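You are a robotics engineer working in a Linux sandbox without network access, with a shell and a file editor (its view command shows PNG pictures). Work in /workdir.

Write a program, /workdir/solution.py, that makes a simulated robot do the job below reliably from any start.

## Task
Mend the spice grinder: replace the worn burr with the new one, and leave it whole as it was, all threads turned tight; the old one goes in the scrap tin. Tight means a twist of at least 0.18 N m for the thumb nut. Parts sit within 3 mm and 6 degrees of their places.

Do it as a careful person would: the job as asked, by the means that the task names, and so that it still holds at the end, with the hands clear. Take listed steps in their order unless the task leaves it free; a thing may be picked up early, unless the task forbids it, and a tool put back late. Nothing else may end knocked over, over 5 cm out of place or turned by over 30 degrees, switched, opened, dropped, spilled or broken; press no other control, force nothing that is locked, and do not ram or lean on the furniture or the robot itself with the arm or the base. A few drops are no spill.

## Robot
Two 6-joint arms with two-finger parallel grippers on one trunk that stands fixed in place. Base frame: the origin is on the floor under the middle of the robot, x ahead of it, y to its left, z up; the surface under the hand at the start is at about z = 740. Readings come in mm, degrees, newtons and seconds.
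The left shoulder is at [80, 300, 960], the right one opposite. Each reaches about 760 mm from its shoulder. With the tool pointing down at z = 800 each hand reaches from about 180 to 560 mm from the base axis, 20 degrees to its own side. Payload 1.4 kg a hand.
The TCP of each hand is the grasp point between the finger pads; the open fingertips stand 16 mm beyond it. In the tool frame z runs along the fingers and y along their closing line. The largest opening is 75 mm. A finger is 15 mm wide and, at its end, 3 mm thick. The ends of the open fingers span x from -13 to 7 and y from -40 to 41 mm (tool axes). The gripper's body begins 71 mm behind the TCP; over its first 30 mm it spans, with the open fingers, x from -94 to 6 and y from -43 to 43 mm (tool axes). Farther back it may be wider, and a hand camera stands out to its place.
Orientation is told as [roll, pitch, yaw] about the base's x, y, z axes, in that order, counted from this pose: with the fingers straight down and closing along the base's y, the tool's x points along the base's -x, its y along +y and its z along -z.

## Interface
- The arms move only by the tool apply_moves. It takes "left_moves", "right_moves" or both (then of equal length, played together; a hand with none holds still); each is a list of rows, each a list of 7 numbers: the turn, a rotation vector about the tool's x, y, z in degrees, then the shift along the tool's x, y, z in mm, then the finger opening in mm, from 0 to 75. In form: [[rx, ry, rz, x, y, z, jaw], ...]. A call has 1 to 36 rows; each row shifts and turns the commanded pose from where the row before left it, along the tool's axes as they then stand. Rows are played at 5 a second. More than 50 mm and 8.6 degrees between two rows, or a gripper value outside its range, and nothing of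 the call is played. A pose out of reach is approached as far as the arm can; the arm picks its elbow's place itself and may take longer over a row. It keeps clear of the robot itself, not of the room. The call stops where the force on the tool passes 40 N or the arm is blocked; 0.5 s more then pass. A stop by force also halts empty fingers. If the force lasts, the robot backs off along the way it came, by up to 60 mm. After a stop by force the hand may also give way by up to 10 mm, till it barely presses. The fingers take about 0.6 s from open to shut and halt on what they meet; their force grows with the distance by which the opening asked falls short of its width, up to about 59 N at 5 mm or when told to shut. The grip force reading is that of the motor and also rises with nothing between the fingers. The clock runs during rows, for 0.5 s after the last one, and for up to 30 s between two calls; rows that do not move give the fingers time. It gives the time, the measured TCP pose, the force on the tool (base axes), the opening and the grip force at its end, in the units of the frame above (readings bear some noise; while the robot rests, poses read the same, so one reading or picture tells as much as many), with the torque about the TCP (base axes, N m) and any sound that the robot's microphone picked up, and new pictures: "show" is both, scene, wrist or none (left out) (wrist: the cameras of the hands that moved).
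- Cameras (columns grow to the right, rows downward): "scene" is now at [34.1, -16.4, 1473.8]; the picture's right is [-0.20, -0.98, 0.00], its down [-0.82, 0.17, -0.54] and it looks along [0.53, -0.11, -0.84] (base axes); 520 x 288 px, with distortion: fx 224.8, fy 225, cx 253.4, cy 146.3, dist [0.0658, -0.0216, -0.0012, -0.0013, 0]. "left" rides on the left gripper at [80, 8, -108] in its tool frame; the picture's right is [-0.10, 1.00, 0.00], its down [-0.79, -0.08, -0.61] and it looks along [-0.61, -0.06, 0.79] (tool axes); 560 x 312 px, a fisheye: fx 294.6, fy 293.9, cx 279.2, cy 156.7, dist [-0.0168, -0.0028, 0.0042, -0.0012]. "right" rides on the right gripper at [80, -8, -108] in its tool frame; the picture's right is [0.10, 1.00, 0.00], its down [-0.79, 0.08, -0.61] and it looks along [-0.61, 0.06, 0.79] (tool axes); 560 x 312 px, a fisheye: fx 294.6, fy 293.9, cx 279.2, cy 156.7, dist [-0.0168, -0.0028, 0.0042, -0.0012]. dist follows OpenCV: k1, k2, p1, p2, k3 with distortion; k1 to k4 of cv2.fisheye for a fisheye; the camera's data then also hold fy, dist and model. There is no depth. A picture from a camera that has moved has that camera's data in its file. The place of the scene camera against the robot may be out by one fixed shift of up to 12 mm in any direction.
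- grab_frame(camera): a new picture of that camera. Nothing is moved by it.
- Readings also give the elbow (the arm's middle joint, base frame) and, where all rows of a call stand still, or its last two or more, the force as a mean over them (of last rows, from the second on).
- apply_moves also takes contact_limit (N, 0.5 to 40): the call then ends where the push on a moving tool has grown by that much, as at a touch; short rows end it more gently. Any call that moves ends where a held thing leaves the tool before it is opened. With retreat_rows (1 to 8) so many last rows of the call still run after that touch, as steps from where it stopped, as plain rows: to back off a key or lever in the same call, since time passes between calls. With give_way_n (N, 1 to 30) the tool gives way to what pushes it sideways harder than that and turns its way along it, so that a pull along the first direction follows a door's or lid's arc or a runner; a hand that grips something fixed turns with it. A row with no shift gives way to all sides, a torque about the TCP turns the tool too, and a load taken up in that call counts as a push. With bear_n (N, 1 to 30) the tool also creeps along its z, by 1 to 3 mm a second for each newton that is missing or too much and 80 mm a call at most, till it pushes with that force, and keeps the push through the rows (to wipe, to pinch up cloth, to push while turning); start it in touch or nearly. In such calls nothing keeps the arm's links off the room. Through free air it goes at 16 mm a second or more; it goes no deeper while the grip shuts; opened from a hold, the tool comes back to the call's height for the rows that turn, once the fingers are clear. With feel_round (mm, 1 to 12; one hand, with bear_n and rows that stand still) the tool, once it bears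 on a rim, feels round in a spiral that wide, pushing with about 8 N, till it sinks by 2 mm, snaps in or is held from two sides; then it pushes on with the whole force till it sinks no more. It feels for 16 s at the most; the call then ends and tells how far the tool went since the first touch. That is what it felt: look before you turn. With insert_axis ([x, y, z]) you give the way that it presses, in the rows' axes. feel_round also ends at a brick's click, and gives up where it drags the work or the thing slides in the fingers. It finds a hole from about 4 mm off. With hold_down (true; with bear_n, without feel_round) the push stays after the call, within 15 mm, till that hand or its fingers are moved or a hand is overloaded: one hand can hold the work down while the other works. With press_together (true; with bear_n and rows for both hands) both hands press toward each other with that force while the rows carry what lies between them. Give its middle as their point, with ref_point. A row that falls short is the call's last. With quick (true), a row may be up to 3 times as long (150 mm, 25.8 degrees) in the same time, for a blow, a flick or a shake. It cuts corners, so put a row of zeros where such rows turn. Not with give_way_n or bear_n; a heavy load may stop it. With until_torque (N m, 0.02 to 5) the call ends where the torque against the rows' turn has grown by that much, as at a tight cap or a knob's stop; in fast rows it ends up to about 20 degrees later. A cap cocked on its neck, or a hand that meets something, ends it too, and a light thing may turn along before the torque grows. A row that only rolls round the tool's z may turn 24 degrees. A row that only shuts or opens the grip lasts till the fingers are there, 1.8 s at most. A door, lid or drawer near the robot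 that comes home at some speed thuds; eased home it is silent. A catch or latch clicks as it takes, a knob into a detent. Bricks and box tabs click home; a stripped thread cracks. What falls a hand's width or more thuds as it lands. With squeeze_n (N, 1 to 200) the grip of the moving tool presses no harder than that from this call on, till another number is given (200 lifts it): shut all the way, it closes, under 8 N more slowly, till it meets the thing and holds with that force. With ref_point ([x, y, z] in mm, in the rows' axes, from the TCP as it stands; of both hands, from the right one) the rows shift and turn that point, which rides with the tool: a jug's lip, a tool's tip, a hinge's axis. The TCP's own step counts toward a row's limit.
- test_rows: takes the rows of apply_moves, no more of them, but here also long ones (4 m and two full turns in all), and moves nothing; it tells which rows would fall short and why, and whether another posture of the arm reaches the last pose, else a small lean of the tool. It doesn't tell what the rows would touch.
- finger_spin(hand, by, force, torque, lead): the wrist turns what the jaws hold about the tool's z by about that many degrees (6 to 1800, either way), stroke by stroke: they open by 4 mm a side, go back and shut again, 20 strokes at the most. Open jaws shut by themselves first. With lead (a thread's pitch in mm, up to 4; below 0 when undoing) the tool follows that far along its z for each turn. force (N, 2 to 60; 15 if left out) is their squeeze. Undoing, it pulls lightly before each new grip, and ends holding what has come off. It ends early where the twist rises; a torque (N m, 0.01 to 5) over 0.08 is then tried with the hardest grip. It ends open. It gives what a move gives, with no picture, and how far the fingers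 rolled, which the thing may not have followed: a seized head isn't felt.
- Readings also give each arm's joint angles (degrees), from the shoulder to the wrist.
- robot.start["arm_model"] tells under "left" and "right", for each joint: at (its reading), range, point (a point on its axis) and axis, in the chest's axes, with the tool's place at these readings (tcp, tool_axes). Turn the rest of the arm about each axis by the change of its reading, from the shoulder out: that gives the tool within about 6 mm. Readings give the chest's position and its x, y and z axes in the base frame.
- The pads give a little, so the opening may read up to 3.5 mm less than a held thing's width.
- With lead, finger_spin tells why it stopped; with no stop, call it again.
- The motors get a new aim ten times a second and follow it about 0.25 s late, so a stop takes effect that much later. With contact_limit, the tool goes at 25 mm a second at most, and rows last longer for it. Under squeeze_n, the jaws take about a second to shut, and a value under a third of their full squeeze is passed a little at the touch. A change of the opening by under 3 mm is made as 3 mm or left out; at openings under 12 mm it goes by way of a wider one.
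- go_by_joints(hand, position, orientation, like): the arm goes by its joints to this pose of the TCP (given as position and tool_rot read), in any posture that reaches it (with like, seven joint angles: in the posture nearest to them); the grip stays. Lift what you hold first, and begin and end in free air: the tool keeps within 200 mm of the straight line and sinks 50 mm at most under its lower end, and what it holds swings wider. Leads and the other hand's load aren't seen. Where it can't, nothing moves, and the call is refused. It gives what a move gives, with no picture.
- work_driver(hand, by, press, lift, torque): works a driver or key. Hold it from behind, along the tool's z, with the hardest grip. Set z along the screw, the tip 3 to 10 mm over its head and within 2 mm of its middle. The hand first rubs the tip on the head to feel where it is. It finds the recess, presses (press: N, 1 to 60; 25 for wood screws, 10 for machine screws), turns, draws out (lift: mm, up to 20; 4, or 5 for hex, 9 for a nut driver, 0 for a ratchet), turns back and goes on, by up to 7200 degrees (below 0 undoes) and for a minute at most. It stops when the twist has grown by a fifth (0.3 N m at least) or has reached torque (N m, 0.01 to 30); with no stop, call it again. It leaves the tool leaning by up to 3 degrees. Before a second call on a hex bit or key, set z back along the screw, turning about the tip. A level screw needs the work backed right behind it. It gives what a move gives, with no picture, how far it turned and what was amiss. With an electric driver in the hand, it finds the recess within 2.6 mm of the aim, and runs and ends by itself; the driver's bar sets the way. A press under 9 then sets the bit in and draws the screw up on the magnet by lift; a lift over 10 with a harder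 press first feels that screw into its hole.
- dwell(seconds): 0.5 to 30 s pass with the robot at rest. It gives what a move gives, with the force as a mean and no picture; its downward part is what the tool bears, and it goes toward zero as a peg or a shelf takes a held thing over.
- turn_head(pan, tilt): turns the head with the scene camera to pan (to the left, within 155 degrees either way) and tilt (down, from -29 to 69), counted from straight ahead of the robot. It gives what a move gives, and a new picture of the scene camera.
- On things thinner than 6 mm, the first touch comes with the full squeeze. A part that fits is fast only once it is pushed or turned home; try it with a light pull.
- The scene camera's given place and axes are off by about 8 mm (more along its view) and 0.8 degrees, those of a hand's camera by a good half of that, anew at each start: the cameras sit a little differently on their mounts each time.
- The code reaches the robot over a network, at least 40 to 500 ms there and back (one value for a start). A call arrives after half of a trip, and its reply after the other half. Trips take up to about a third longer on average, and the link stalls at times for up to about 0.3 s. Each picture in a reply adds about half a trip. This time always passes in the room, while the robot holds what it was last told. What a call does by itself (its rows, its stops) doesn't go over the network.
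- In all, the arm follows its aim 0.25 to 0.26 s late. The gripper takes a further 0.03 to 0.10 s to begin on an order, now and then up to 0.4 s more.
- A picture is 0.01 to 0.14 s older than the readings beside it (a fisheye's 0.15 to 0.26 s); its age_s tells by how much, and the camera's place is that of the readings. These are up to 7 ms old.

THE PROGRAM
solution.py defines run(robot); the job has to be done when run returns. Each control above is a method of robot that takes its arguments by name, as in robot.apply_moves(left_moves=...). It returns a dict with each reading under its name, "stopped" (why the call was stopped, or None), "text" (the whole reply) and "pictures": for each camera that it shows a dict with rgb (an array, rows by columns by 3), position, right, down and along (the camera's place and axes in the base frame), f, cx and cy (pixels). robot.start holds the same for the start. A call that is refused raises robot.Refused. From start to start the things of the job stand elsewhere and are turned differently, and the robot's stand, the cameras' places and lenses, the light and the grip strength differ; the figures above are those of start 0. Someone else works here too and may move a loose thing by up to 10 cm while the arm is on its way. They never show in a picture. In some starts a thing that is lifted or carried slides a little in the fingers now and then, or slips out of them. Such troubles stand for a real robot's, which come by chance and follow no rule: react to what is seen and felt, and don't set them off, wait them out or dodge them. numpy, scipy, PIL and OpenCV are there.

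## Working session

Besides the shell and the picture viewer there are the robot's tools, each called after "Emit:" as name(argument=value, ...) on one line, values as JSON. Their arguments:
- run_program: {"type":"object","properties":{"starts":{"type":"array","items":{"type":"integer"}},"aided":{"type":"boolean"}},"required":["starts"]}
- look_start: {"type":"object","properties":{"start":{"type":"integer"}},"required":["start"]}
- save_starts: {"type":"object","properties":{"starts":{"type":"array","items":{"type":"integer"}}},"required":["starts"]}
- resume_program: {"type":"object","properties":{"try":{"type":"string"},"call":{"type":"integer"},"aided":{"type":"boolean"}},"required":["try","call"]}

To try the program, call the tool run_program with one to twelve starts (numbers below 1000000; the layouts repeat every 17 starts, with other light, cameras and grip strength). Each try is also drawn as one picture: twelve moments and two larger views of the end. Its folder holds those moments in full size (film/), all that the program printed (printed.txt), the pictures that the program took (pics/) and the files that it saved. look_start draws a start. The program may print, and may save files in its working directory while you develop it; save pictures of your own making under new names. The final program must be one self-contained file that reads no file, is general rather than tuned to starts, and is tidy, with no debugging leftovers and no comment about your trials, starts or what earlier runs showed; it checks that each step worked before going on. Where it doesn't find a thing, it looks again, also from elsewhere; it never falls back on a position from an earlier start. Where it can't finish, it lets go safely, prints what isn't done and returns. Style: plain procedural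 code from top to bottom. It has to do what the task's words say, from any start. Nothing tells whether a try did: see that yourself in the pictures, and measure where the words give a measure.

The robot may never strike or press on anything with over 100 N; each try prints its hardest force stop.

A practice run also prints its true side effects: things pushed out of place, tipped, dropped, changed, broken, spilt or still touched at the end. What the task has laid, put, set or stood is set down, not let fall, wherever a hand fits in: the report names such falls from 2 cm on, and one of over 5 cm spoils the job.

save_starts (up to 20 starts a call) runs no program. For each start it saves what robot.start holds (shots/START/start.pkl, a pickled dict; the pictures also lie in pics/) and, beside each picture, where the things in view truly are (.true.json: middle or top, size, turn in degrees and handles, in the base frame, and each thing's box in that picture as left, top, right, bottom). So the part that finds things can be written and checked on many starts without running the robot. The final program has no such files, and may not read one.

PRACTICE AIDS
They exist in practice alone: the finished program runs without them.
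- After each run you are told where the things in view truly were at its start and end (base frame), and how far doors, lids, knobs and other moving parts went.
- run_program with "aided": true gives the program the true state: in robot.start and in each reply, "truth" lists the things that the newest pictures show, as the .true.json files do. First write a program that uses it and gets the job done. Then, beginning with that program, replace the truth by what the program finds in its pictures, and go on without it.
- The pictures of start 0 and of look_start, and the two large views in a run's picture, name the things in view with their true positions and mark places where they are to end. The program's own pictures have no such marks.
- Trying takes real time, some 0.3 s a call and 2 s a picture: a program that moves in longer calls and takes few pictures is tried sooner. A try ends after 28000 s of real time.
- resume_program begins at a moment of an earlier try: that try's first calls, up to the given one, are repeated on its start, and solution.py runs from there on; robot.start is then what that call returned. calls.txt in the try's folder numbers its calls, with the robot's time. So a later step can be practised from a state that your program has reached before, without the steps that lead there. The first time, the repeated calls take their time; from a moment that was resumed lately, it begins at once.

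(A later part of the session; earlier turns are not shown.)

```bash
cd /workdir/dev; cat job.py
```

```text
from hand import *

THREAD_PITCH = 1.0
THREAD_END = 5.5
TIGHT = 0.24


def swing(arm, tool, axis, angle, rise=0.0, **options):
    """Swings the hand from that pose round an upright axis, rising that much on the way. Gives the pose at the end."""
    poses = [moved(tool, k * np.array([0, 0, rise, 0, 0, angle]), axis) for k in np.linspace(0, 1, int(abs(angle) / 7.5) + 2)[1:]]
    follow(arm, poses, **options)
    return poses[-1]


def nut_pose(place, yaw):
    return pad_at(apply(place, HOLDS["nut"][0][0]), LEAN["nut"], yaw)


def stroke_range(arm, bench):
    """The two directions between which the hand can swing round the nut."""
    seat = seat_pose(bench.grinder, "nut")
    toward = bearing(arm, seat[:3, 3])
    ends = [max(a for a in range(0, 86, 5) if a == 0 or reachable(arm, raised(nut_pose(seat, toward + way * a), 28), 8))
            for way in (-1, 1)]
    return toward - ends[0], toward + ends[1]


def reach_nut(arm, bench, yaw):
    """Brings the open fingers round the nut. Gives its height over its seat."""
    arm.jaw = 47
    travel(arm, bench, raised(nut_pose(seat_pose(bench.grinder, "nut"), yaw), 30))
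    seat, off = see_on_shaft(arm, bench, "nut", 3)
    move(arm, raised(nut_pose(seat, yaw), off[2] + 8))
    move(arm, raised(nut_pose(seat, yaw), off[2]))
    return off[2]


def grip_nut(arm, bench, yaw, height, squeeze):
    """Looks at the nut between the open fingers and grips it. Gives its pose and its height over its seat."""
    seat, off = see_on_shaft(arm, bench, "nut", height)
    place = raised(seat, off[2])
    settle(arm, nut_pose(place, yaw), 1.2)
    close_on(arm, "nut", place, HOLDS["nut"][0][1], squeeze)
    return place, off[2]


def comes_off(arm, bench, tool, height):
    """Pulls lightly at the nut, and lifts it off if it follows."""
    for lift in (8, 15):
        move(arm, raised(tool, lift), 2, free=False)
        if see_on_shaft(arm, bench, "nut", height + 4)[1][2] > height + 4:
            bench.fitted.remove("nut")
            move(arm, raised(tool, 24), 4, free=False)
            check_held(arm)
            return True
    move(arm, raised(tool, 3), 3, rest=1, free=False)
    return False


def unscrew(arm, bench):
    """Turns the nut up its thread, stroke by stroke, and with a light pull near the end, until it comes away."""
    first, last = stroke_range(arm, bench)
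    height, heights, rise = reach_nut(arm, bench, first), [], THREAD_PITCH * (last - first) / 360
    while len(heights) * rise < 10:
        place, height = grip_nut(arm, bench, first, height, SQUEEZE)
        height += rise
        heights.append(height)
        pull = 4 if height > THREAD_END or (len(heights) > 3 and height < heights[-4] + rise) else 0
        tool = raised(swing(arm, nut_pose(place, first), place[:3, 3], last - first, rise + pull, rest=1, free=False), -pull)
        dbg.state(arm, "undo %d" % len(heights))
        if pull and comes_off(arm, bench, tool, height):
            return
        let_go(arm)
        swing(arm, tool, place[:3, 3], first - last, rest=4)
    raise Trouble("the nut does not come off")


def get_hold(arm, bench, name):
    """Sees to it that the part is in the fingers."""
    if arm.held is None and name == "nut" and name in bench.fitted:
        unscrew(arm, bench)
    elif arm.held is None:
        take(arm, bench, name)


def pouring_way(arm, bench):
    """Poses that turn the held hopper from upright to mouth down, low over a clear place of the table."""
    spots = [p for cost, p in sorted(parking_spots(arm, bench, "new burr"), key=lambda spot: -spot[1][0])]
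    for steepest, margin, side, p in product((-78, -66, -54), (14, 6), (-90, -105, -75, 90, 105, 75), spots):
        way = [lowered(arm, tool_at(p, pitch, bearing(arm, p) + side), TABLE + margin + 1) for pitch in range(steepest, 31, 12)]
        if is_free(arm, bench, way, margin):
            log("  pouring", way[0][:3, 3], steepest, margin, side)
            return way[::-1]
    raise Trouble("there is no room to empty the hopper")


def pour_out_nut(arm, bench):
    """Tips the held hopper out with a shake, and sets it down away from where the nut has gone."""
    way = pouring_way(arm, bench)
    travel(arm, bench, raised(way[0], 25))
    for poses, size in (([T for A, B in zip(way, way[1:]) for T in line(A, B, 12, 4)], 7), ([raised(T, 25) for T in way[::-1]], 14)):
        shake = [frame(turn("z", angle) @ [size, 0, size / 2 * (-1) ** k]) @ poses[-1] for k, angle in enumerate(range(0, 2640, 165))]
        follow(arm, poses + shake + poses[-1:], 6, False)
    bench.places["nut"], bench.nut_in_hopper = frame([*way[-1][:2, 3], TABLE]), False
    bench.pourings += 1
    bench.lost.append("nut")
    set_down(arm, bench, "nut")
    forget(bench, "nut")
    find_lost(arm, bench)
    if bench.nut_in_hopper:
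        raise Trouble("the nut stays in the hopper")


def park(arm, bench, name):
    """Takes a part off the shaft and sets it on the table."""
    if name == "nut" and bench.nut_in_hopper:
        return
    get_hold(arm, bench, name)
    if name == "hopper" and bench.nut_in_hopper:
        pour_out_nut(arm, bench)
    else:
        set_down(arm, bench)


def tin_pose(arm, bench):
    """The tool's pose that has the held part inside the tin, as low over its floor as the arm reaches."""
    tin, options = bench.places["tin"], []
    own, others = apply(arm.grip, part_skin(arm.held)), things(bench, ["tin"])
    walls = [(SHAPE["tin"][1:], tin)]
    for pitch in range(30, 67, 3):
        for short in (0, 8, 14, 20, 26):
            tool = facing(arm, tin[:3, 3], pitch, 0, 7 + short, 0)
            tool = lowered(arm, tool, TABLE + 4.5)
            if reachable(arm, tool, 3):
                drop, stretch = apply(tool, own)[:, 2].min() - TABLE, max(38 - readings_for(arm, tool)[2], 0)
                options.append((drop + 0.2 * short + 0.2 * abs(pitch - lean_of(arm.grip)) + 0.8 * stretch, pitch, short, tool))
    for cost, pitch, short, tool in sorted(options, key=lambda option: option[0]):
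        poses = [raised(tool, z) for z in (0, 15, 45)]
        if (all(reachable(arm, T, 3) for T in poses) and room(hand_points(arm), poses[2], others) > 8
                and all(clearance(apply(T, np.vstack([own, hand_skin(round(arm.span + 10))])), walls + others) > 3 for T in poses)):
            log("  tin", pitch, short, "drop %.1f" % (apply(tool, own)[:, 2].min() - TABLE - 4), tool[:3, 3], "elbow", readings_for(arm, tool)[2])
            return tool
    raise Trouble("the tin is out of reach", "tin")


def see_tin(arm, bench):
    """Looks at the tin from before it, and gives that view."""
    stances = [(pitch, 0, back, 80) for back in (70, 110, 150, 200) for pitch in (25, 35)]
    views = look_from(arm, bench, [facing(arm, bench.places["tin"][:3, 3], *stance) for stance in stances])
    if not views:
        raise Trouble("the tin is out of sight", "tin")
    bench.places["tin"] = on_table(see_part(bench, "tin", views[0], 0.4))
    return views[0]


def scrap(arm, bench, name):
    """Lays a part on the floor of the tin."""
    if in_tin(bench, name):
        return
    get_hold(arm, bench, name)
    see_tin(arm, bench)
    travel(arm, bench, raised(tin_pose(arm, bench), 45))
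    bench.places["tin"] = on_table(see_part(bench, "tin", check_held(arm), 0.3))
    laid = release(arm, bench, tin_pose(arm, bench), 10)
    bench.places[name], fit = recognise(bench, name, [see_tin(arm, bench)], middle(name, laid))
    if fit < 0.25 or not in_tin(bench, name):
        raise Trouble("the %s does not show in the tin" % name, name)


def fitting_pose(arm, bench):
    """The held part's pose in its seat as the hand can bring it there, or None if the grip does not suit."""
    name, seat = arm.held, seat_pose(bench.grinder, arm.held)
    if not suits(name, lean_of(arm.grip)) or abs(arm.grip[1, 2]) > 0.2 or np.linalg.norm(apply(inv(arm.grip), PAD)[:2]) > 9:
        return None
    side = wrapped(yaw_of(seat @ inv(arm.grip)) - bearing(arm, seat[:3, 3]))
    as_it_was = [angle for angle in ((0, 120, 240) if name == "hopper" else (0,)) if name == "crank" or abs(wrapped(side + angle)) < 62]
    for angle in as_it_was + [other - side for other in (0, -25, 25, -50, 50) if name != "crank"]:
        place = seat @ frame(R=turn("z", angle))
        if all(reachable(arm, raised(place @ inv(arm.grip), z), 3) for z in (0, SHAFT_TOP + 17 - SEAT[name])):
            return place
    return None


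def entry_height(name):
    """How high over its seat a part is brought onto the shaft's axis: with the shaft's tip just short of its bore."""
    return SHAFT_TOP + 3 - SEAT[name] - 30 * (name == "hopper")


def shown_seat(arm, bench, seat):
    """The held part's seat as it shows from here."""
    tip = apply(see_grinder(arm, bench, check_held(arm)), [0, 0, SHAFT_TOP])
    return frame(tip - [0, 0, SHAFT_TOP - SEAT[arm.held]], seat[:3, :3])


def hover(arm, bench, seat):
    """Holds the part over the shaft, on its axis. Gives the seat as it shows from there."""
    above, tolerance = entry_height(arm.held), 0.9 if arm.held in ("crank", "nut") else 1.4
    travel(arm, bench, raised(seat @ inv(arm.grip), SHAFT_TOP + 17 - SEAT[arm.held]))
    move(arm, raised(seat @ inv(arm.grip), above + 7))
    for _ in range(5):
        seat = shown_seat(arm, bench, seat)
        miss = gap(tool_pose(arm) @ arm.grip, raised(seat, above))
        log("  hover", miss)
        if np.linalg.norm(miss[:2]) < tolerance and abs(miss[2]) < 2.5:
            break
        settle(arm, raised(seat @ inv(arm.grip), above), 0.7 * tolerance, arm.grip[:3, 3])
    return seat


def sink(arm, bench, seat, end):
    """Lowers the held part straight down the shaft to that height over its seat. Gives the pose at which the tool presses it.

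    Where the part is caught, it is eased and tried a little aside. The arm bends at a light touch unseen by its
    readings, so the close fits are judged by sight."""
    name, top = arm.held, gap(tool_pose(arm) @ arm.grip, seat)[2]
    straight, playing, drift = raised(tool_pose(arm), -top), np.array([1, 1, 0, 0, 0, name == "crank"]), np.zeros(6)
    for height in np.linspace(top, end, int(max(top - end, 0) / 17) + 2)[1:]:
        by_sight, aside = name in ("ring", "crank", "nut") and height < 20, np.zeros(6)
        for k in range(1, 15):
            pressing = raised(moved(straight, drift + aside, seat[:3, 3]), height - 3)
            move(arm, pressing, 3, free=not by_sight)
            miss = gap(tool_pose(arm) @ arm.grip, raised(seat, height))
            if by_sight or miss[2] > 2.3:
                shown = frame(seat_pose(see_grinder(arm, bench, check_held(arm)), name)[:3, 3], seat[:3, :3])
                miss = gap(tool_pose(arm) @ arm.grip, raised(shown, height))
                drift += 0.7 * playing * (aside - miss)
            log("  sink", k, round(height, 1), miss, force(arm), drift)
            if miss[2] < (0.5 + 0.03 * k if name == "nut" else 2.3):
                break
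            aside = playing * [*(turn("z", 137.5 * k) @ [0.14 * k + 0.5 * (not by_sight), 0, 0]), 0, 0, 3 * (k % 3 - 1)]
            move(arm, raised(moved(straight, drift + aside, seat[:3, 3]), height + miss[2] + 2.5), 2, rest=1, free=False)
        else:
            raise Trouble("the %s does not go down the shaft" % name)
    return pressing


def start_thread(arm, bench, seat, tool):
    """Presses the nut on the end of the thread and turns it in, and makes sure that it has stayed down."""
    angle = stroke_range(arm, bench)[0] - yaw_of(tool)
    swing(arm, raised(tool, 1), seat[:3, 3], angle, free=False)
    seat = seat @ frame(R=turn("z", angle))
    if gap(tool_pose(arm) @ arm.grip, shown_seat(arm, bench, seat))[2] > THREAD_END + 0.6:
        sink(arm, bench, seat, THREAD_END)


def put_on(arm, bench, name):
    """Puts a part into its seat on the shaft; the nut onto the end of its thread."""
    for _ in range(7):
        get_hold(arm, bench, name)
        seat = fitting_pose(arm, bench)
        if seat is not None:
            break
        set_down(arm, bench)
        find_lost(arm, bench)
    else:
        raise Trouble("the %s cannot be gripped the right way up" % name)
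    seat = hover(arm, bench, seat)
    below = [(grinder_shape(bench), bench.grinder)]
    fingers = apply(frame(seat_pose(bench.grinder, name)[:3, 3], seat[:3, :3]) @ inv(arm.grip), hand_skin(round(arm.width)))
    end = THREAD_END if name == "nut" else next((z for z in range(9) if clearance(fingers + [0, 0, z], below) > 0), 9)
    tool = sink(arm, bench, seat, end)
    dbg.state(arm, "down")
    bench.fitted.append(name)
    if name == "nut":
        start_thread(arm, bench, seat, tool)
        dbg.state(arm, "started")
    let_go(arm, 7 if name == "new burr" else 14)
    move(arm, raised(tool_pose(arm), 28), 8)
    seat, off = see_on_shaft(arm, bench, name, end * (name == "nut"))
    dbg.state(arm, "fitted")
    if name != "nut" and off[2] > 2.5:
        bench.fitted.remove(name)
        bench.places[name] = moved(seat, off, seat[:3, 3])
        raise Trouble("the %s is not down in its seat" % name)


def twist(arm, axis):
    """The torque that the hand feels about an upright axis."""
    lever = (tool_pose(arm)[:3, 3] - axis) / 1000
    return arm.reply[arm.hand + "_ft_torque"][2] + np.cross(lever, force(arm))[2]


def screw_on(arm, bench, name):
    """Runs the nut down its thread and turns it tight, in small steps once the twist rises above that of free turning."""
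    detour = [(park, "crank"), (park, "hopper"), (put_on, "hopper"), (put_on, "crank")] * bench.nut_in_hopper
    if not all(persist(arm, bench, *step) for step in detour) or "crank" not in bench.fitted:
        raise Trouble("the nut could not be got out of the hopper")
    if name not in bench.fitted:
        put_on(arm, bench, name)
    last, first = stroke_range(arm, bench)
    height, heights, idle, squeeze = reach_nut(arm, bench, first), [], [], 28
    while len(heights) < 5 or height < heights[-5] - 0.5 or (height < 1 and squeeze < 55 and len(heights) < 40):
        place, height = grip_nut(arm, bench, first, height, squeeze)
        heights.append(height)
        tool, left, net, firm = nut_pose(place, first), first - last, 0, 0
        while left > 3:
            step = min(left, 90 if height > 1.2 else 20 if net < 0.07 else 7)
            tool = swing(arm, tool, place[:3, 3], -step, -THREAD_PITCH * step / 360, rest=2, free=False)
            left -= step
            if height > 1.2:
                idle.append(twist(arm, place[:3, 3]))
            net = twist(arm, place[:3, 3]) - (np.median(idle) if idle else 0.1)
            firm = firm + 1 if net > TIGHT and height < 1.2 else 0
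            dbg.state(arm, "screw %d left %d net %.2f" % (len(heights), left, net))
            if firm == 2 or (firm and net > TIGHT + 0.08):
                let_go(arm)
                move(arm, raised(tool, 35), 8)
                return
        squeeze += 8 * (net > 0.12 and left < 4 and height < 0.3)
        let_go(arm)
        swing(arm, tool, place[:3, 3], first - last, rest=4)
    if height > 1:
        unscrew(arm, bench)
    raise Trouble("the nut does not turn tight")


def straighten(arm, bench, name):
    """Turns the crank back by its knob where the nut has dragged it round within its play."""
    knob, width = HOLDS[name][-1]
    seat = seat_pose(bench.grinder, name)
    grip = inv(pad_at(apply(seat, knob), 30, bearing(arm, apply(seat, knob)))) @ seat
    arm.jaw = 50
    travel(arm, bench, raised(seat @ inv(grip), 25))
    seat, off = see_on_shaft(arm, bench, name)
    if abs(off[5]) < 2.5:
        return
    place = seat @ frame(R=turn("z", off[5]))
    move(arm, raised(place @ inv(grip), 6))
    settle(arm, place @ inv(grip), 1.2)
    close_on(arm, name, place, width, 15)
    tool, pulled = tool_pose(arm), 0
    while abs(off[5]) > 1.5 and pulled < 20:
        tool, pulled = swing(arm, tool, seat[:3, 3], -np.clip(off[5], -4, 4), free=False), pulled + min(abs(off[5]), 4)
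        seat, off = see_on_shaft(arm, bench, name)
        dbg.state(arm, "pulled %.0f" % pulled)
    move(arm, tool_pose(arm), rest=1, free=False)
    let_go(arm, 22)
    move(arm, raised(tool_pose(arm), 35), 8)
    if abs(see_on_shaft(arm, bench, name)[1][5]) > 4:
        raise Trouble("the crank stays askew")


def rest_pose(arm):
    """A pose high over the table; for the left hand one that is out of the right arm's way."""
    angle = bearing(arm, tool_pose(arm)[:3, 3]) if arm.hand == "right" else 30
    return tool_at(polar(arm, 300, angle, 1010), 15, angle)


def rise(arm, bench, name):
    """Goes straight up from the start, clear of all that may stand on the table, and then to the pose of rest."""
    start = tool_pose(arm)
    poses = [start]
    for z in np.arange(start[2, 3] + 20, 1010, 20):
        leaning = [tool_at([*start[:2, 3], z], pitch, yaw_of(start)) for pitch in range(0, 60, 3)]
        poses += [T for T in leaning if reachable(arm, T, 3)][:1]
    follow(arm, poses[1:] + by_joints(arm, poses[-1], rest_pose(arm)), 4)


def get_ready(arm, bench, name):
    rise(arm, bench, name)
    find_camera_mount(arm)
    bench.lost = ["grinder", "tin", "board", "new burr"]


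def persist(arm, bench, step, name):
    """Does a step. After a mishap it backs off, looks for what has gone astray and tries again."""
    for attempt in range(7):
        try:
            if attempt:
                back_off(arm, bench)
            find_lost(arm, bench)
            step(arm, bench, name)
            return True
        except Trouble as trouble:
            print("%s: %s" % (name, trouble.args[0]))
            log("TROUBLE", arm.reply["t"], trouble.args)
            for thing in trouble.args[1:]:
                forget(bench, thing)
        except (arm.robot.Refused, ArithmeticError, LookupError, TypeError, ValueError, cv2.error) as error:
            print("%s: %r" % (name, error))
            dbg.error()
    return False


STEPS = [(get_ready, "camera", "set up the hand's camera"),
         (park, "nut", "unscrew the nut"), (park, "crank", "take off the crank"),
         (park, "hopper", "take off the hopper"), (park, "ring", "take off the ring"),
         (scrap, "worn burr", "put the worn burr in the tin"), (put_on, "new burr", "fit the new burr"),
         (put_on, "ring", "fit the ring"), (put_on, "hopper", "fit the hopper"), (put_on, "crank", "fit the crank"),
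         (screw_on, "nut", "turn the nut tight"), (straighten, "crank", "set the crank straight")]


def withdraw(arm, bench, name):
    """Sets down what is still held, and draws the hand back."""
    if arm.held:
        set_down(arm, bench)
    arm.jaw = 75
    travel(arm, bench, rest_pose(arm))


def run(robot):
    robot = dbg.Counting(robot)
    arm = new_arm(robot, "right")
    bench = SimpleNamespace(grinder=None, fitted=["worn burr", "ring", "hopper", "crank", "nut"], places={}, lost=[],
                            nut_in_hopper=False, pourings=0)
    persist(new_arm(robot, "left"), bench, rise, "left hand")
    work(arm, bench, list(STEPS))


def work(arm, bench, steps):
    while steps:
        dbg.step("%02d %s" % (len(STEPS) - len(steps), steps[0][1]), arm, bench)
        if not persist(arm, bench, *steps[0][:2]):
            break
        steps.pop(0)
    bench.lost = []
    persist(arm, bench, withdraw, "hand")
    print("Not done: " + "; ".join(step[2] for step in steps) if steps else "The grinder is mended.")
```

```bash
cd /workdir/dev; cat see.py
```

```text
from way import *
from scipy.optimize import least_squares


def look(arm):
    """A view from the hand's camera: the picture, the camera's true pose, and what hides part of it."""
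    pic = arm.robot.grab_frame(camera=arm.hand)["pictures"][arm.hand]
    tool = tool_pose(arm)
    view = pic, tool @ arm.eye, [(gripper(arm.width), tool)] + ([(SHAPE[arm.held], tool @ arm.grip)] if arm.held else [])
    dbg.keep(arm, view)
    return view


def behind(view, others):
    """The view with more things that may hide what is looked for."""
    return view[0], view[1], view[2] + others


def look_from(arm, bench, goals):
    """A view from the first of these poses that is free, as a list that is empty where none is."""
    for goal in goals:
        if is_free(arm, bench, [goal], 15):
            travel(arm, bench, goal)
            return [look(arm)]
    return []


def overview(arm, bench, radius, angles, pitches=(0, 8, 16, 30), heights=(1010, 980)):
    """Views of the table from high above."""
    return [view for angle in angles
            for view in look_from(arm, bench, [tool_at(polar(arm, radius, angle, z), pitch, angle)
                                               for pitch in pitches for z in heights])]


def close_views(arm, bench, p):
    """Views of a point from near by, from the left, the right and the front."""
    stances = ((22, 45, 70), (35, 70, 60), (45, 95, 55), (-12, -5, 65), (22, 70, 130), (-28, -25, 55), (40, 130, 130))
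    return [view for side in (-40, 40, 0)
            for view in look_from(arm, bench, [facing(arm, p, pitch, share * side, back, height)
                                               for pitch, back, height in stances for share in (1, 0.6)])]


def find_camera_mount(arm):
    """Finds how the hand's camera truly sits from where the fingers show in its pictures."""
    nominal, T, spread = arm.eye, np.eye(4), doubt([6, 4, 7], 0.3)
    for arm.jaw, fit in ((75, search), (20, refine), (48, refine)):
        play(arm, [], 4)
        T, share, spread = fit(gripper(arm.width), T, spread, [(look(arm)[0], nominal, [])], nominal[:3, 3])
        log("mount", arm.width, round(share, 2), gap(inv(T) @ nominal, nominal))
    if share < 0.4:
        raise Trouble("the fingers cannot be made out")
    arm.eye, arm.jaw = inv(T) @ nominal, 75


def fit_arm(arm, sightings, grinder):
    """Fits the errors of the arm's readings and the grinder's place to where the camera saw the grinder."""
    home = backward(arm.hand, tool_at(polar(arm, 320, 0, 880), 0, 0))

    def unpack(x):
        arm.offset = x[:6]
        arm.shift = forward(arm.hand, home)[:3, 3] - forward(arm.hand, home + x[:6])[:3, 3] + x[6:9]
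        return frame([x[9], x[10], TABLE], turn("z", x[11]))

    def misses(x):
        place, out = unpack(x), [x[:9] / [0.7, 1, 1, 4, 3, 3, 3, 3, 8]]
        for q, seen, weight in sightings:
            tool = tool_pose(arm, q)
            step = gap(place, tool @ seen)
            step[:3] += np.cross(np.radians(step[3:]), tool[:3, 3] - place[:3, 3])
            out.append(weight @ step)
        return np.concatenate(out)

    start = np.concatenate([arm.offset, np.zeros(3), grinder[:2, 3], [yaw_of(grinder)]])
    fit = least_squares(misses, start, loss="soft_l1", f_scale=2)
    dbg.CTX["fit"] = (fit.x, np.abs(fit.fun[9:]).reshape(-1, 6).max(1))
    return unpack(fit.x)


SURVEY = [(25, 0, 60, 250), (30, -45, 30, 225), (30, 45, 30, 225), (15, 0, 20, 235), (45, 0, 70, 200),
          (45, 35, 115, 110), (30, 0, 130, 90), (45, -35, 115, 110), (25, -35, 130, 100)]


def survey(arm, bench):
    """Looks at the grinder from several sides to learn its place and the errors of the arm's readings."""
    shape, sightings, misses = grinder_shape(bench, ["crank"]), [], 0
    for stance in SURVEY:
        for view in look_from(arm, bench, [facing(arm, bench.grinder[:3, 3], *stance)]):
            tool = tool_pose(arm)
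            seen, share, spread = search(shape, bench.grinder, doubt(4, 1.5) if sightings else doubt(12, 3.5), [view], tool[:3, 3])
            dbg.draw(view, [(shape, seen)], "survey %.2f" % share)
            log("survey", stance, round(share, 2), gap(seen, bench.grinder))
            if share < 0.48:
                misses += 1
                continue
            if not sightings and "crank" in bench.fitted:
                seen = max(quarter_turns(seen), key=lambda G: edge_count(seated("crank"), G, behind(view, [(shape, seen)])))
                bench.grinder = on_table(seen)
            sightings.append((arm.q, inv(tool) @ seen, np.linalg.cholesky(inv(spread + doubt(0.5, 0.15))).T))
            bench.grinder = fit_arm(arm, sightings, bench.grinder)
        if misses > 1:
            return False
    log("arm", *dbg.CTX.get("fit", ()))
    return len(sightings) > 2


def quarter_turns(T):
    return [T @ frame(R=turn("z", angle)) for angle in (0, 90, 180, 270)]


def edge_count(shape, T, view):
    """How many points of the shape's outline lie on edges near that pose."""
    return refine(shape, T, doubt(1, 1.5), [view])[1] * len(visible(shape, T, view))


def on_table(T):
    return frame([T[0, 3], T[1, 3], TABLE], turn("z", yaw_of(T)))


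def middle(name, T):
    points = apply(T, corners(SHAPE[name]))
    return (points.min(0) + points.max(0)) / 2


def behind_grinder(bench, p):
    """Whether a place is as far back as the leaflet stands, with its misleading pictures of the parts."""
    return bench.grinder is not None and p[0] > bench.grinder[0, 3] + 95


def recognise(bench, name, views, near=None, ruled_out=()):
    """Looks for a thing in the views, near a point or all over the table. Gives its pose and how well it fits."""
    shape = grinder_shape(bench) if name == "grinder" else SHAPE[name]
    views = [behind(view, things(bench, [name])) for view in views]
    maps = [likeness(view, colours_of(shape)) for view in views]
    spots = [p for p in likely_spots(shape, views, maps) if all(apart(p, other) > 30 for other in ruled_out)] if views else []
    if near is None:
        spots = [p for p in spots if not behind_grinder(bench, p)][:4] + [p for p in spots if behind_grinder(bench, p)][:2]
    else:
        spots = [p for p in spots if apart(p, near) < 60][:2] + [np.array([near[0], near[1], TABLE])]
    if name in SEAT:
        spots += [p + [0, 0, FLOOR[under]] for p in spots for under in FLOOR
                  if under in bench.places and apart(p, bench.places[under][:3, 3]) < 95]
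        ledges = [(40, 72)] + [(12, 102)] * (name == "nut" and bench.fitted[-1:] == ["ring"])
        tops = apply(bench.grinder, [(0, 0, SEAT[name])] + [(x, y, z) for r, z in ledges for x in (-r, r) for y in (-r, r)])
        spots += [p for p in tops if near is None or apart(p, near) < 70]
    T, fit = best_pose(shape, resting_turns(name), spots, views, maps, doubt([4, 4, 2], [3, 3, 8]))
    dbg.draws(views, shape, T, "%s %.2f" % (name, fit))
    log("  recognise", name, round(fit, 2), T[:3, 3], T[:3, 2], round(yaw_of(T)))
    return (T if name in SEAT else on_table(T)), fit


def find_grinder(arm, bench):
    """Finds the grinder, and with it the errors of the arm's readings."""
    before = bench.grinder
    for radius, angles in ((280, (-12, 12, 32)), (250, (-30, 0, 22, 45)), (340, (40, 20, 0, -20))):
        views = overview(arm, bench, radius, angles)
        T, fit = max((recognise(bench, "grinder", [view]) for view in views), key=lambda found: found[1], default=(None, 0))
        if fit > 0.45:
            bench.grinder = T if before is None else min(quarter_turns(T), key=lambda G: abs(gap(G, before)[5]))
            if survey(arm, bench):
                return
    raise Trouble("the grinder is not to be found")


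def seat_pose(grinder, name):
    return upright(grinder @ frame([0, 0, SEAT[name]]))


def note(bench, name, T):
    """Keeps where a thing was seen: in its seat on the grinder, or loose."""
    off = gap(T, seat_pose(bench.grinder, name)) if name in SEAT else np.full(6, np.inf)
    if np.linalg.norm(off[:2]) < 9 and -4 < off[2] < (14 if name == "nut" else 3) and (name == "nut" or tilt_of(T) < 9):
        bench.fitted.append(name)
    else:
        bench.places[name] = T


def waist_edge(T, view):
    """Above zero where the ring's narrow waist shows through its mouth at this pose, below zero where it fails to."""
    T = refine(SHAPE["ring"], T, doubt(2.5, 1), [view])[0]
    eye = apply(inv(T), view[1][:3, 3])
    circles = np.array([corners(SHAPE["ring"][-1:]) * [k, k, 1] for k in np.linspace(0.8, 1.2, 9)])
    at_mouth = circles + (eye - circles) * (8.3 / (eye[2] - 21.5) if eye[2] > 21.5 else 21.5 / (21.5 - eye[2]))
    circles = circles[:, (np.hypot(at_mouth[..., 0], at_mouth[..., 1]) < 16.8).all(0)]
    if circles.shape[1] < 8:
        return 0.0
    across = sample(tones(view[0], 0.6), pixels_of(view, apply(T, circles)))
    return edge_strength(across[:-4], across[4:]).mean(1).max() - 0.67


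def dark_bore(T, view):
    """How much darker than its rim the place of the bore shows in the upper face of a nut that stands so."""
    T = search(SHAPE["nut"], T, doubt([4, 4, 3], 1), [view], None, 1500, 3)[0]
    circles = np.array([[turn("z", angle) @ [radius, 0, 17 * (T[2, 2] > 0)] for angle in range(0, 360, 30)]
                        for radius in (1.2, 5.6)])
    bore, rim = np.log(sample(tones(view[0], 0.6), pixels_of(view, apply(T, circles)))[..., 0] + 10)
    return np.percentile(rim, 25) - bore.mean()


def way_up(name, T, views, sign):
    """For a part with much the same outline either way up: the one of its two poses that a sign speaks for."""
    both = T, T @ frame([0, 0, corners(SHAPE[name])[:, 2].max()], turn("x", 180))
    log("  way up", np.array([[sign(P, view) for view in views] for P in both]).round(2).tolist())
    return max(both, key=lambda P: sum(sign(P, view) for view in views))


def look_for(arm, bench, name, views):
    """Goes close to the places where a thing seems to show in views from above. Tells whether it was at one of them."""
    ruled_out = []
    for _ in range(3):
        T, fit = recognise(bench, name, views, None, ruled_out)
        ruled_out.append(middle(name, T))
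        if fit > (0.56 if behind_grinder(bench, ruled_out[-1]) else 0.25):
            bench.places[name] = T
            near = close_views(arm, bench, ruled_out[-1])
            del bench.places[name]
            T, fit = recognise(bench, name, near, ruled_out[-1])
            if fit > 0.45:
                note(bench, name, way_up(name, T, near, dark_bore) if name == "nut" and abs(T[2, 2]) > 0.7 else T)
                if name == "ring" and name in bench.places:
                    bench.places[name] = way_up(name, T, near, waist_edge)
                return True
    return False


def find_lost(arm, bench):
    """Looks for all things whose place is not known. A nut that shows nowhere is taken to lie in the hopper."""
    if "grinder" in bench.lost:
        find_grinder(arm, bench)
        bench.lost.remove("grinder")
    table_edge = 275, (-22, 0, 22), (-14, -10, -6), (945,)
    for sweep in ((310, (40, 15, -10, -32)), (250, (-40, -15, 10, 35)), (350, (48, 28, 5, -20, -42)), table_edge):
        views = overview(arm, bench, *sweep) if bench.lost else []
        for name in list(bench.lost):
            if look_for(arm, bench, name, views):
                bench.lost.remove(name)
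    if bench.lost == ["nut"] and bench.pourings < 4:
        bench.lost, bench.nut_in_hopper = [], True
    if bench.lost:
        raise Trouble("not to be found: " + ", ".join(bench.lost))


def fit_or_search(shape, T, near, far, views, pivot=None):
    """Fits a pose close to the belief, or farther from it where that matches clearly better."""
    close = refine(shape, T, near, views, pivot)
    wide = search(shape, T, far, views, pivot, 2000, 3)
    return (wide if wide[1] > 1.1 * close[1] + 0.04 else close)[:2]


def see_grinder(arm, bench, view):
    """Where the grinder shows in this view, if it is in sight. Its crank and nut have play, and only count as hiding it."""
    loose = [name for name in ("crank", "nut") if name in bench.fitted]
    view = behind(view, [(seated(name), bench.grinder) for name in loose] + things(bench, ["grinder"]))
    shape = grinder_shape(bench, loose)
    log("  marks", (visible(shape, bench.grinder, view)[:, 9] > 0).sum())
    if (visible(shape, bench.grinder, view)[:, 9] > 0).sum() < 12:
        return bench.grinder
    T, share = fit_or_search(shape, bench.grinder, doubt(1.5, 0.4), doubt(4, 1.2), [view], tool_pose(arm)[:3, 3])
    dbg.draw(view, [(shape, T)] + view[2][1:2], "grinder %.2f" % share)
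    log("  grinder", view[0]["n"], round(share, 2), gap(T, bench.grinder))
    if share < 0.35 or apart(T[:3, 3], bench.grinder[:3, 3]) > 8:
        raise Trouble("the grinder is not where it was", "grinder")
    return T


def see_on_shaft(arm, bench, name, height=0):
    """Sees a part that is on the shaft about that high over its seat. Gives the seat, and how the part lies against it."""
    pic, camera, hiding = look(arm)
    view, fitted = (pic, camera, hiding[:1]), [part for part in bench.fitted if part != name]
    rest = SimpleNamespace(grinder=bench.grinder, places=bench.places, fitted=fitted)
    rest.grinder = see_grinder(arm, rest, behind(view, [(seated(name), raised(bench.grinder, height))]))
    seat, view = rest.grinder @ frame([0, 0, SEAT[name]]), behind(view, things(rest))
    near, far = doubt([0.5, 0.5, 1], [1.5, 1.5, 2]), doubt([0.7, 0.7, 5], [2, 2, 4])
    T, share = fit_or_search(SHAPE[name], raised(seat, height), near, far, [view])
    dbg.draw(view, [(SHAPE[name], T)], "%s %.2f" % (name, share))
    log("  on shaft", name, round(share, 2), gap(T, seat))
    if share < 0.33 or gap(T, seat)[2] < -3:
        raise Trouble("the %s is not on the shaft" % name, name)
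    return upright(seat), gap(T, seat)


def see_part(bench, name, view, least):
    """Fits a loose thing to a view and keeps its pose. At least that share of its outline has to show."""
    view = behind(view, things(bench, [name]))
    T, share = fit_or_search(SHAPE[name], bench.places[name], doubt(1.5, [0.7, 0.7, 2]), doubt([5, 5, 2], [1.5, 1.5, 5]), [view])
    dbg.draw(view, [(SHAPE[name], T)], "%s %.2f" % (name, share))
    log("  part", name, view[0]["n"], round(share, 2), gap(T, bench.places[name]))
    if share < least:
        raise Trouble("the %s is not where it was" % name, name)
    bench.places[name] = T
    return T


def spoke_turn(view, T):
    """By how many degrees the hopper's three spokes show turned from where they belong at its pose T, if that is clear."""
    angle, radius = np.meshgrid(np.radians(np.arange(360) + 28.5), np.arange(14, 31, 2.0), indexing="ij")
    points = np.stack([radius * np.cos(angle), radius * np.sin(angle), np.full(angle.shape, 48.3)], -1)
    light = np.log(sample(tones(view[0], 0.6), pixels_of(view, apply(T, points)))[..., 0] + 10)
    ridge = np.minimum(light - np.roll(light, 7, 0), light - np.roll(light, -7, 0)).clip(0, 0.25)
    eye, points = apply(inv(T), view[1][:3, 3]), points.reshape(-1, 3)
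    at_rim = points + (eye - points) * 7.6 / max(eye[2] - 48.3, 1)
    shown = (np.hypot(*at_rim[:, :2].T) < 40) & ~hidden(points, eye, SHAPE["hopper"][2:3])
    shown &= ~hidden(apply(T, points), view[1][:3, 3], view[2][0][0])
    votes = (ridge * shown.reshape(ridge.shape)).reshape(3, 120, -1).sum((0, 2))
    votes = sum(np.roll(votes, k) for k in range(-2, 3)) / 5
    rival = np.roll(votes, -votes.argmax())[15:-15].max()
    log("  spokes", votes.argmax() - 60, round(votes.max(), 2), round(rival, 2))
    return votes.argmax() - 60 if votes.max() > max(1.0, 1.4 * rival) and abs(votes.argmax() - 60) > 4 else 0


def see_grip(arm, view):
    """Updates how the held part lies in the fingers."""
    shape, own = SHAPE[arm.held], (view[0], arm.eye, [(gripper(arm.width), np.eye(4))])
    T, share = fit_or_search(shape, arm.grip, doubt([0.8, 0.6, 0.8], 0.6), doubt([4, 1, 4], [1.5, 6, 1.5]), [own], PAD)
    if share < 0.35:
        T, share, _ = search(shape, arm.grip, doubt([8, 1, 8], [3, 20, 3]), [own], PAD)
    dbg.draw(own, [(shape, T)], "grip %.2f" % share)
    log("  grip", view[0]["n"], round(share, 2), gap(T, arm.grip), "w", arm.width)
    if share > 0.3:
        arm.grip = T @ frame(R=turn("z", spoke_turn(own, T))) if arm.held == "hopper" else T
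```

```bash
cd /workdir; cat dev/find.py | sed -n 1,140p; cat dev/m1.py; cat dev/dbg.py | head -120
```

```text
from parts import *

# Brightness, red against green and green against blue, as logarithms against the table's: mean and spread.
HUES = {GREEN: ((-0.55, -0.48, -0.2), (0.4, 0.11, 0.09)), BRASS: ((-0.45, 0.03, 0.55), (0.45, 0.13, 0.2)),
        STEEL: ((-0.2, -0.21, -0.17), (0.4, 0.06, 0.06)), WHITE: ((0.43, -0.25, -0.24), (0.3, 0.05, 0.055)),
        DARK: ((-0.9, 0.02, 0.0), (0.25, 0.08, 0.08)), RED: ((-0.4, 0.78, -0.13), (0.35, 0.2, 0.1)),
        PALE: ((0.67, -0.22, -0.08), (0.14, 0.065, 0.06)), WOOD: ((-0.05, 0.0, 0.0), (0.25, 0.05, 0.06))}
TABLE_GRID = np.stack(np.meshgrid(np.arange(220, 780, 5.0), np.arange(-760, 300, 5.0), TABLE, indexing="ij"), -1)[:, :, 0]


def pixels_of(view, points):
    """Where points of the room show in a view; those behind the camera land outside the picture."""
    X = apply(inv(view[1]), points)
    return np.where(X[..., 2:] > 5, project(view[0], X), -10)


def pick(image, uv):
    """The values of an image at these pixels, and zero outside it."""
    u, v = np.round(uv[..., 0]).astype(int), np.round(uv[..., 1]).astype(int)
    height, width = image.shape
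    return image[v.clip(0, height - 1), u.clip(0, width - 1)] * ((u >= 0) & (u < width) & (v >= 0) & (v < height))


def paint(view, items, value):
    """An image of things in a view, each piece drawn over those before it with the value for its colour."""
    image = np.zeros(view[0]["rgb"].shape[:2], np.uint8)
    for solids, T in items:
        for s in solids:
            X = apply(inv(view[1]) @ T, np.vstack([s["a"], s["b"], (s["a"] + s["b"]) / 2]))
            if (X[:, 2] > 5).any():
                outline_uv = project(view[0], X[X[:, 2] > 5]).round().astype(np.int32)
                cv2.fillConvexPoly(image, cv2.convexHull(outline_uv), value(s["colour"]))
    return image


def grown(mask, by):
    return cv2.dilate(mask.astype(np.uint8), cv2.getStructuringElement(cv2.MORPH_ELLIPSE, (2 * by + 1, 2 * by + 1))) > 0


def colours_of(shape):
    """The colours by which a shape is told from the rest."""
    colours = {s["colour"] for s in shape} & set(HUES)
    if PALE in colours:
        return {PALE, WHITE}
    return colours & {GREEN, BRASS} or ({STEEL, WHITE} if colours & {STEEL, WHITE} else colours)


def likeness(view, colours):
    """How much each pixel looks like one of the colours, and where neither the hand nor a known thing can mislead."""
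    pic, hand, known = view[0], view[2][:1], view[2][1:]
    hand = grown(paint(view, hand, lambda colour: 1), 3)
    uv = pixels_of(view, TABLE_GRID[16:76, 30:190].reshape(-1, 3))
    uv = uv[pick(~hand & (paint(view, known, lambda colour: 1) == 0), uv)].round().astype(int)
    logs = np.log(cv2.GaussianBlur(pic["rgb"].astype(np.float32), (0, 0), 0.8) + 10)
    if len(uv) < 20:
        return np.zeros(hand.shape), np.zeros_like(hand)
    hue = (logs - np.median(logs[uv[:, 1], uv[:, 0]], axis=0)) @ np.array([[1 / 3, 1 / 3, 1 / 3], [1, -1, 0], [0, 1, -1]]).T
    fits = {colour: np.exp(-0.5 * (((hue - mean) / spread) ** 2).sum(2)) for colour, (mean, spread) in HUES.items()}
    clear = ~hand & ~grown(paint(view, known, lambda colour: int(colour in colours or colour not in HUES)), 2)
    return sum(fits[colour] for colour in colours) / (sum(fits.values()) + 0.003) * clear, clear


def colour_match(shape, T, views, maps, shifts=np.zeros((1, 3))):
    """For each shift of the pose: how much more the shape's silhouette has its colours than the rim round it."""
    colours, total, seen = colours_of(shape), np.zeros(len(shifts)), 0.0
    for view, (like, clear) in zip(views, maps):
        drawn = paint(view, [([s for s in shape if s["colour"] != BORE], T)], lambda colour: 2 if colour in colours else 1)
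        inside, rim = (np.argwhere(mask)[:, ::-1] for mask in (drawn == 2, grown(drawn, 4) & (drawn == 0)))
        if min(len(inside), len(rim)) > 20:
            way = pixels_of(view, T[:3, 3] + shifts) - pixels_of(view, T[:3, 3])
            inside, rim = (uv[::len(uv) // 200 + 1] + way[:, None] for uv in (inside, rim))
            total += pick(like, inside).mean(1) - 0.7 * pick(like, rim).mean(1)
            seen += pick(clear, inside).mean()
    return total / max(seen, 0.4 * len(views) + 0.2)


def edge_match(shape, T, views):
    """A quick measure of how well the outline lies on edges, when it may slide by some pixels in each view."""
    slides = np.array([(u, v) for u in np.linspace(-9, 9, 13) for v in np.linspace(-9, 9, 13)])
    total, count = 0.0, 1
    for view in views:
        marks = visible(shape, T, view, 0.02)
        if (marks[:, 9] > 0).any():
            uv, _, normal = in_picture(marks[marks[:, 9] > 0], T, view)
            inner, outer = (sample(tones(view[0], 1.2), uv + slides[:, None] + side * normal) for side in (-1.5, 1.5))
            total, count = total + edge_strength(inner, outer).sum(1).max(), count + len(uv)
    return total / count


def likely_spots(shape, views, maps):
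    """The places on the table where the views agree on a patch of the shape's colours and size, the best first."""
    size = np.ptp(corners(shape), axis=0)
    uvs = [pixels_of(view, TABLE_GRID + [0, 0, size[2] / 2]) for view in views]
    like, clear = (sum(pick(pair[k], uv) for pair, uv in zip(maps, uvs)) for k in (0, 1))
    above, width = like / np.maximum(clear, min(len(views), 1.5)), size[:2].min() / 5
    patch = cv2.GaussianBlur(above, (0, 0), 0.3 * width) - cv2.GaussianBlur(above, (0, 0), 0.9 * width)
    peaks = np.flatnonzero((patch == cv2.dilate(patch, np.ones((7, 7)))) & (patch > 0.02))
    return list(TABLE_GRID.reshape(-1, 3)[peaks[np.argsort(-patch.ravel()[peaks])]])


def resting_turns(name):
    """The orientations in which a thing may be met."""
    yaws = [turn("z", yaw) for yaw in range(0, 360, 15)]
    if name == "crank":
        return [yaw @ turn("xy", rest) for rest in CRANK_RESTS for yaw in yaws]
    if name in RESTS:
        return [yaw @ turn("y", tilt) for tilt in RESTS[name] for yaw in (yaws if tilt % 180 else yaws[:1])]
    return yaws if name == "grinder" else yaws[:12]


def best_pose(shape, turns, spots, views, maps, spread):
    """Tries the shape in each orientation round each spot. Gives the pose that fits best, and how well from 0 to 1."""
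    points, tried = corners(shape), []
    steps = np.linspace(-1, 1, 13) * (12 + 0.15 * np.ptp(points, axis=0).max())
    shifts = np.array([(x, y, 0) for x in steps for y in steps])
    for spot in spots:
        placed = []
        for R in turns:
            low, high = (points @ R.T).min(0), (points @ R.T).max(0)
            T = frame(spot - [(low[0] + high[0]) / 2, (low[1] + high[1]) / 2, low[2]], R)
            match = colour_match(shape, T, views, maps, shifts)
            if match.max() > 0.05:
                T = frame(shifts[match.argmax()]) @ T
                placed.append((match.max() * edge_match(shape, T, views) ** 2, T))
        tried += [(promise * 0.8 ** rank, T) for rank, (promise, T) in enumerate(sorted(placed, key=lambda one: -one[0]))]
    fits = [(np.eye(4), 0.0)]
    for first, T in sorted(tried, key=lambda one: -one[0])[:12]:
        pivot = apply(T, points.mean(0))
        T = refine(shape, T, spread, views, pivot)[0]
        counts = [len(visible(shape, T, view)) for view in views]
        share = sum(count * refine(shape, T, doubt(2.5, 1), [view], pivot)[1] for view, count in zip(views, counts)) / (sum(counts) + 1)
        fits.append((T, np.sqrt(share * max(colour_match(shape, T, views, maps)[0], 0))))
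        log("    try %.2f -> share %.2f all %.2f" % (first, share, fits[-1][1]), T[:3, 3], T[:3, 2])
    return max(fits, key=lambda fit: fit[1])
"""Practice only: lets chosen parts fall, to test the recovery."""
import os,job,hand,way
from job import *
S=int(os.getcwd().split('start')[-1].split('_')[0])
PLAN={76:[('nut','10','hopper')],77:[('nut','01','hopper')],78:[('nut','01'),('nut','10')],79:[('nut','01'),('nut','10')],80:[('hopper','03')],81:[('ring','04'),('crank','02')]}
TODO={c[:2]:c[2:] for c in PLAN.get(S,[])}
rng=np.random.default_rng(S)
plain=way.travel
def naughty(arm,bench,goal):
    key=(arm.held,dbg.CTX.get('step','')[:2])
    if key in TODO:
        where=TODO.pop(key);early=key[1]>'05'
        base=tool_pose(arm) if early else goal
        if key[1]=='05': base=parking(arm,bench,'new burr')
        for k in range(200):
            if where:
                G=seat_pose(bench.grinder,'nut');a=yaw_of(G)+rng.uniform(120,240)
                p=G[:3,3]+turn('z',a)@[29,0,rng.uniform(0,10)+k*.15]
                T=frame(p,turn('z',bearing(arm,p)-yaw_of(tool_pose(arm))+rng.uniform(-40,40))@tool_pose(arm)[:3,:3])
                T=frame(p-apply(T,arm.grip[:3,3]))@T
                if is_free(arm,bench,[T],5): break
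            else:
                T=moved(base,np.array([*rng.normal(size=2)*12,rng.uniform(0,8) if key[0]=='new burr' else rng.uniform(80,140) if key[0]=='nut' else rng.uniform(10,50),*rng.normal(size=2)*22,0]),base[:3,3])
                if is_free(arm,bench,[T],15): break
        plain(arm,bench,T)
        log('MISCHIEF',key,T[:3,3],'part tilt',tilt_of(T@arm.grip),k)
        arm.jaw=min(75,arm.span+12);play(arm,[],4);arm.jaw=0;play(arm,[],3)
        dbg.state(arm,'dropped')
        raise Trouble('the arm was stopped (mischief)')
    return plain(arm,bench,goal)
hand.travel=job.travel=naughty
import pickle,numpy as np,cv2
np.set_printoptions(precision=2,suppress=True,linewidth=220)
LOG=None
def log(*a):
    global LOG
    if LOG is None: LOG=open('log.txt','w')
    print(*a,file=LOG,flush=True)
def truth(s,name):
    for x in s.get('truth') or []:
        if x['name']==name and 'centre' in x: return x
N=[0,0];CTX={}
def keep(arm,view):
    CTX["held"]=arm.held;CTX["grip"]=arm.grip
    N[0]+=1;pic=view[0];pic['n']=N[0]
    pickle.dump(dict(pic=dict(pic),C=view[1],tool=view[2][0][1],width=arm.width,q=arm.q,t=arm.reply['t'],truth=arm.reply.get('truth'),ctx=dict(CTX)),open('v%03d.pkl'%N[0],'wb'))
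    cv2.imwrite('v%03d_right.png'%N[0],pic['rgb'][:,:,::-1])
def draw(view,items,label=''):
    import mdl
    N[1]+=1
    im=mdl.overlay(view[0],[(s,T,view,c) for (s,T),c in zip(items,[(0,255,255),(255,0,255),(0,255,0),(255,255,0)])],label='v%d %s'%(view[0].get('n',0),label))
    cv2.imwrite('o%03d.jpg'%N[1],im)
def tr(s):
    return ' | '.join('%s %s y%d t%d'%(x['name'].split()[-1][:4],[int(v) for v in x['centre']],x['yaw'],x['tilt']) for x in s.get('truth') or [] if 'centre' in x and x['name'].split()[-1] not in('leaflet','tin','board'))
class Counting:
    def __init__(s,robot,n=0): globals()['AIDED']=robot.start.get('truth') is not None;s._r=robot;s.n=n;s.start=robot.start;s.Refused=robot.Refused
    def __getattr__(s,k):
        f=getattr(s._r,k)
        def g(**kw):
            s.n+=1;return f(**kw)
        return g
def checkpoint(name,arm,*more):
    r=arm.robot;arm.robot=None;rep=arm.reply;arm.reply={k:v for k,v in rep.items() if k!='pictures'}
    pickle.dump((r.n,N,arm,more),open('cp_%s.pkl'%name,'wb'));arm.robot=r;log('CHECKPOINT',name,'call',r.n)
def restore(robot,f):
    n,NN,arm,more=pickle.load(open(f,'rb'));arm.robot=Counting(robot,n);N[:]=NN
    return (arm,*more)

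def trace(arm,rows,last,qc):
    r=arm.reply
    with open('trace.pkl','ab') as f: pickle.dump(dict(t=r['t'],rows=rows,last=last,qc=qc,q=arm.q,F=r.get('right_mean force'),F1=r['right_contact_force'],T=r['right_ft_torque'],w=arm.width,gf=r['right_finger_force'],ctx=dict(CTX),text=r['text']),f)
def traces(run):
    out=[];f=open(run+'/trace.pkl','rb')
    while True:
        try: out.append(pickle.load(f))
        except EOFError: return out
def state(arm,tag):
    r=arm.reply;extra=[l for l in r['text'].split('\n') if not l.startswith(('right_','left_','t:','chest','head','right joints'))]
    s=tr(arm.robot.grab_frame(camera='right'),arm.held) if r.get('truth') is not None or AIDED else ''
    log('%.1f'%r['t'],tag,'w',arm.width,r['right_finger_force'],'F',r.get('right_mean force'),'T',r['right_ft_torque'],extra or '',s)
AIDED=False
def tr(s,only=None):
    return ' | '.join('%s %s y%d t%d'%(x['name'].replace('spice grinder ','').replace('grinding ','').replace('grinder ','').replace('brass ','').replace('thumb ',''),[int(v) for v in x['centre']],x['yaw'],x['tilt']) for x in s.get('truth') or [] if 'centre' in x and x['name'].split()[-1] not in('leaflet','tin','board') and (only is None or only in x['name'] or 'base' in x['name']))
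def step(name,arm,bench):
    CTX['step']=name;log('=====',name,'t',arm.reply['t'],'view',N[0],'bias',arm.bias);checkpoint(name.replace(' ','_'),arm,bench)
def scene(robot):
    r=robot.grab_frame(camera='scene');k=CTX['scenes']=CTX.get('scenes',0)+1
    pickle.dump(dict(pic=r['pictures']['scene'],truth=r.get('truth')),open('scene%d.pkl'%k,'wb'));cv2.imwrite('scene%d.png'%k,r['pictures']['scene']['rgb'][:,:,::-1])
def layout():
    import os,json,glob
    s=int(os.getcwd().split('start')[-1].split('_')[0])%17;th={}
    for f in glob.glob('/workdir/shots/%d/pics/*.true.json'%s):
        for x in json.load(open(f))['things']:
            if 'centre' in x: th.setdefault(x['name'],x)
    return th
def seed(robot,bench):
    global AIDED
    from vis import frame,turn
    AIDED=bool(robot.start.get('truth'));th=layout()
    P=lambda n,z:frame([*th[n]['centre'][:2],z],turn('z',th[n]['yaw']))
    bench.grinder=P('thumb nut',740)
    bench.places.update({'tin':P('scrap tin',740),'board':P('spares board',740),'new burr':P('new burr',th['new burr']['foot_top_z'][0])})
def leaning(arm,bench):
    if layout()['new burr']['tilt']>5: raise SystemExit
def draws(views,shape,T,label=''):
    import mdl
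    N[1]+=1
    if views: mdl.tile([mdl.overlay(v[0],[(shape,T,v,(0,255,255))],sc=1.5,label='v%d %s'%(v[0].get('n',0),label)) for v in views],2,'o%03d.jpg'%N[1])
def error():
    import traceback;log('ERROR',traceback.format_exc())
```

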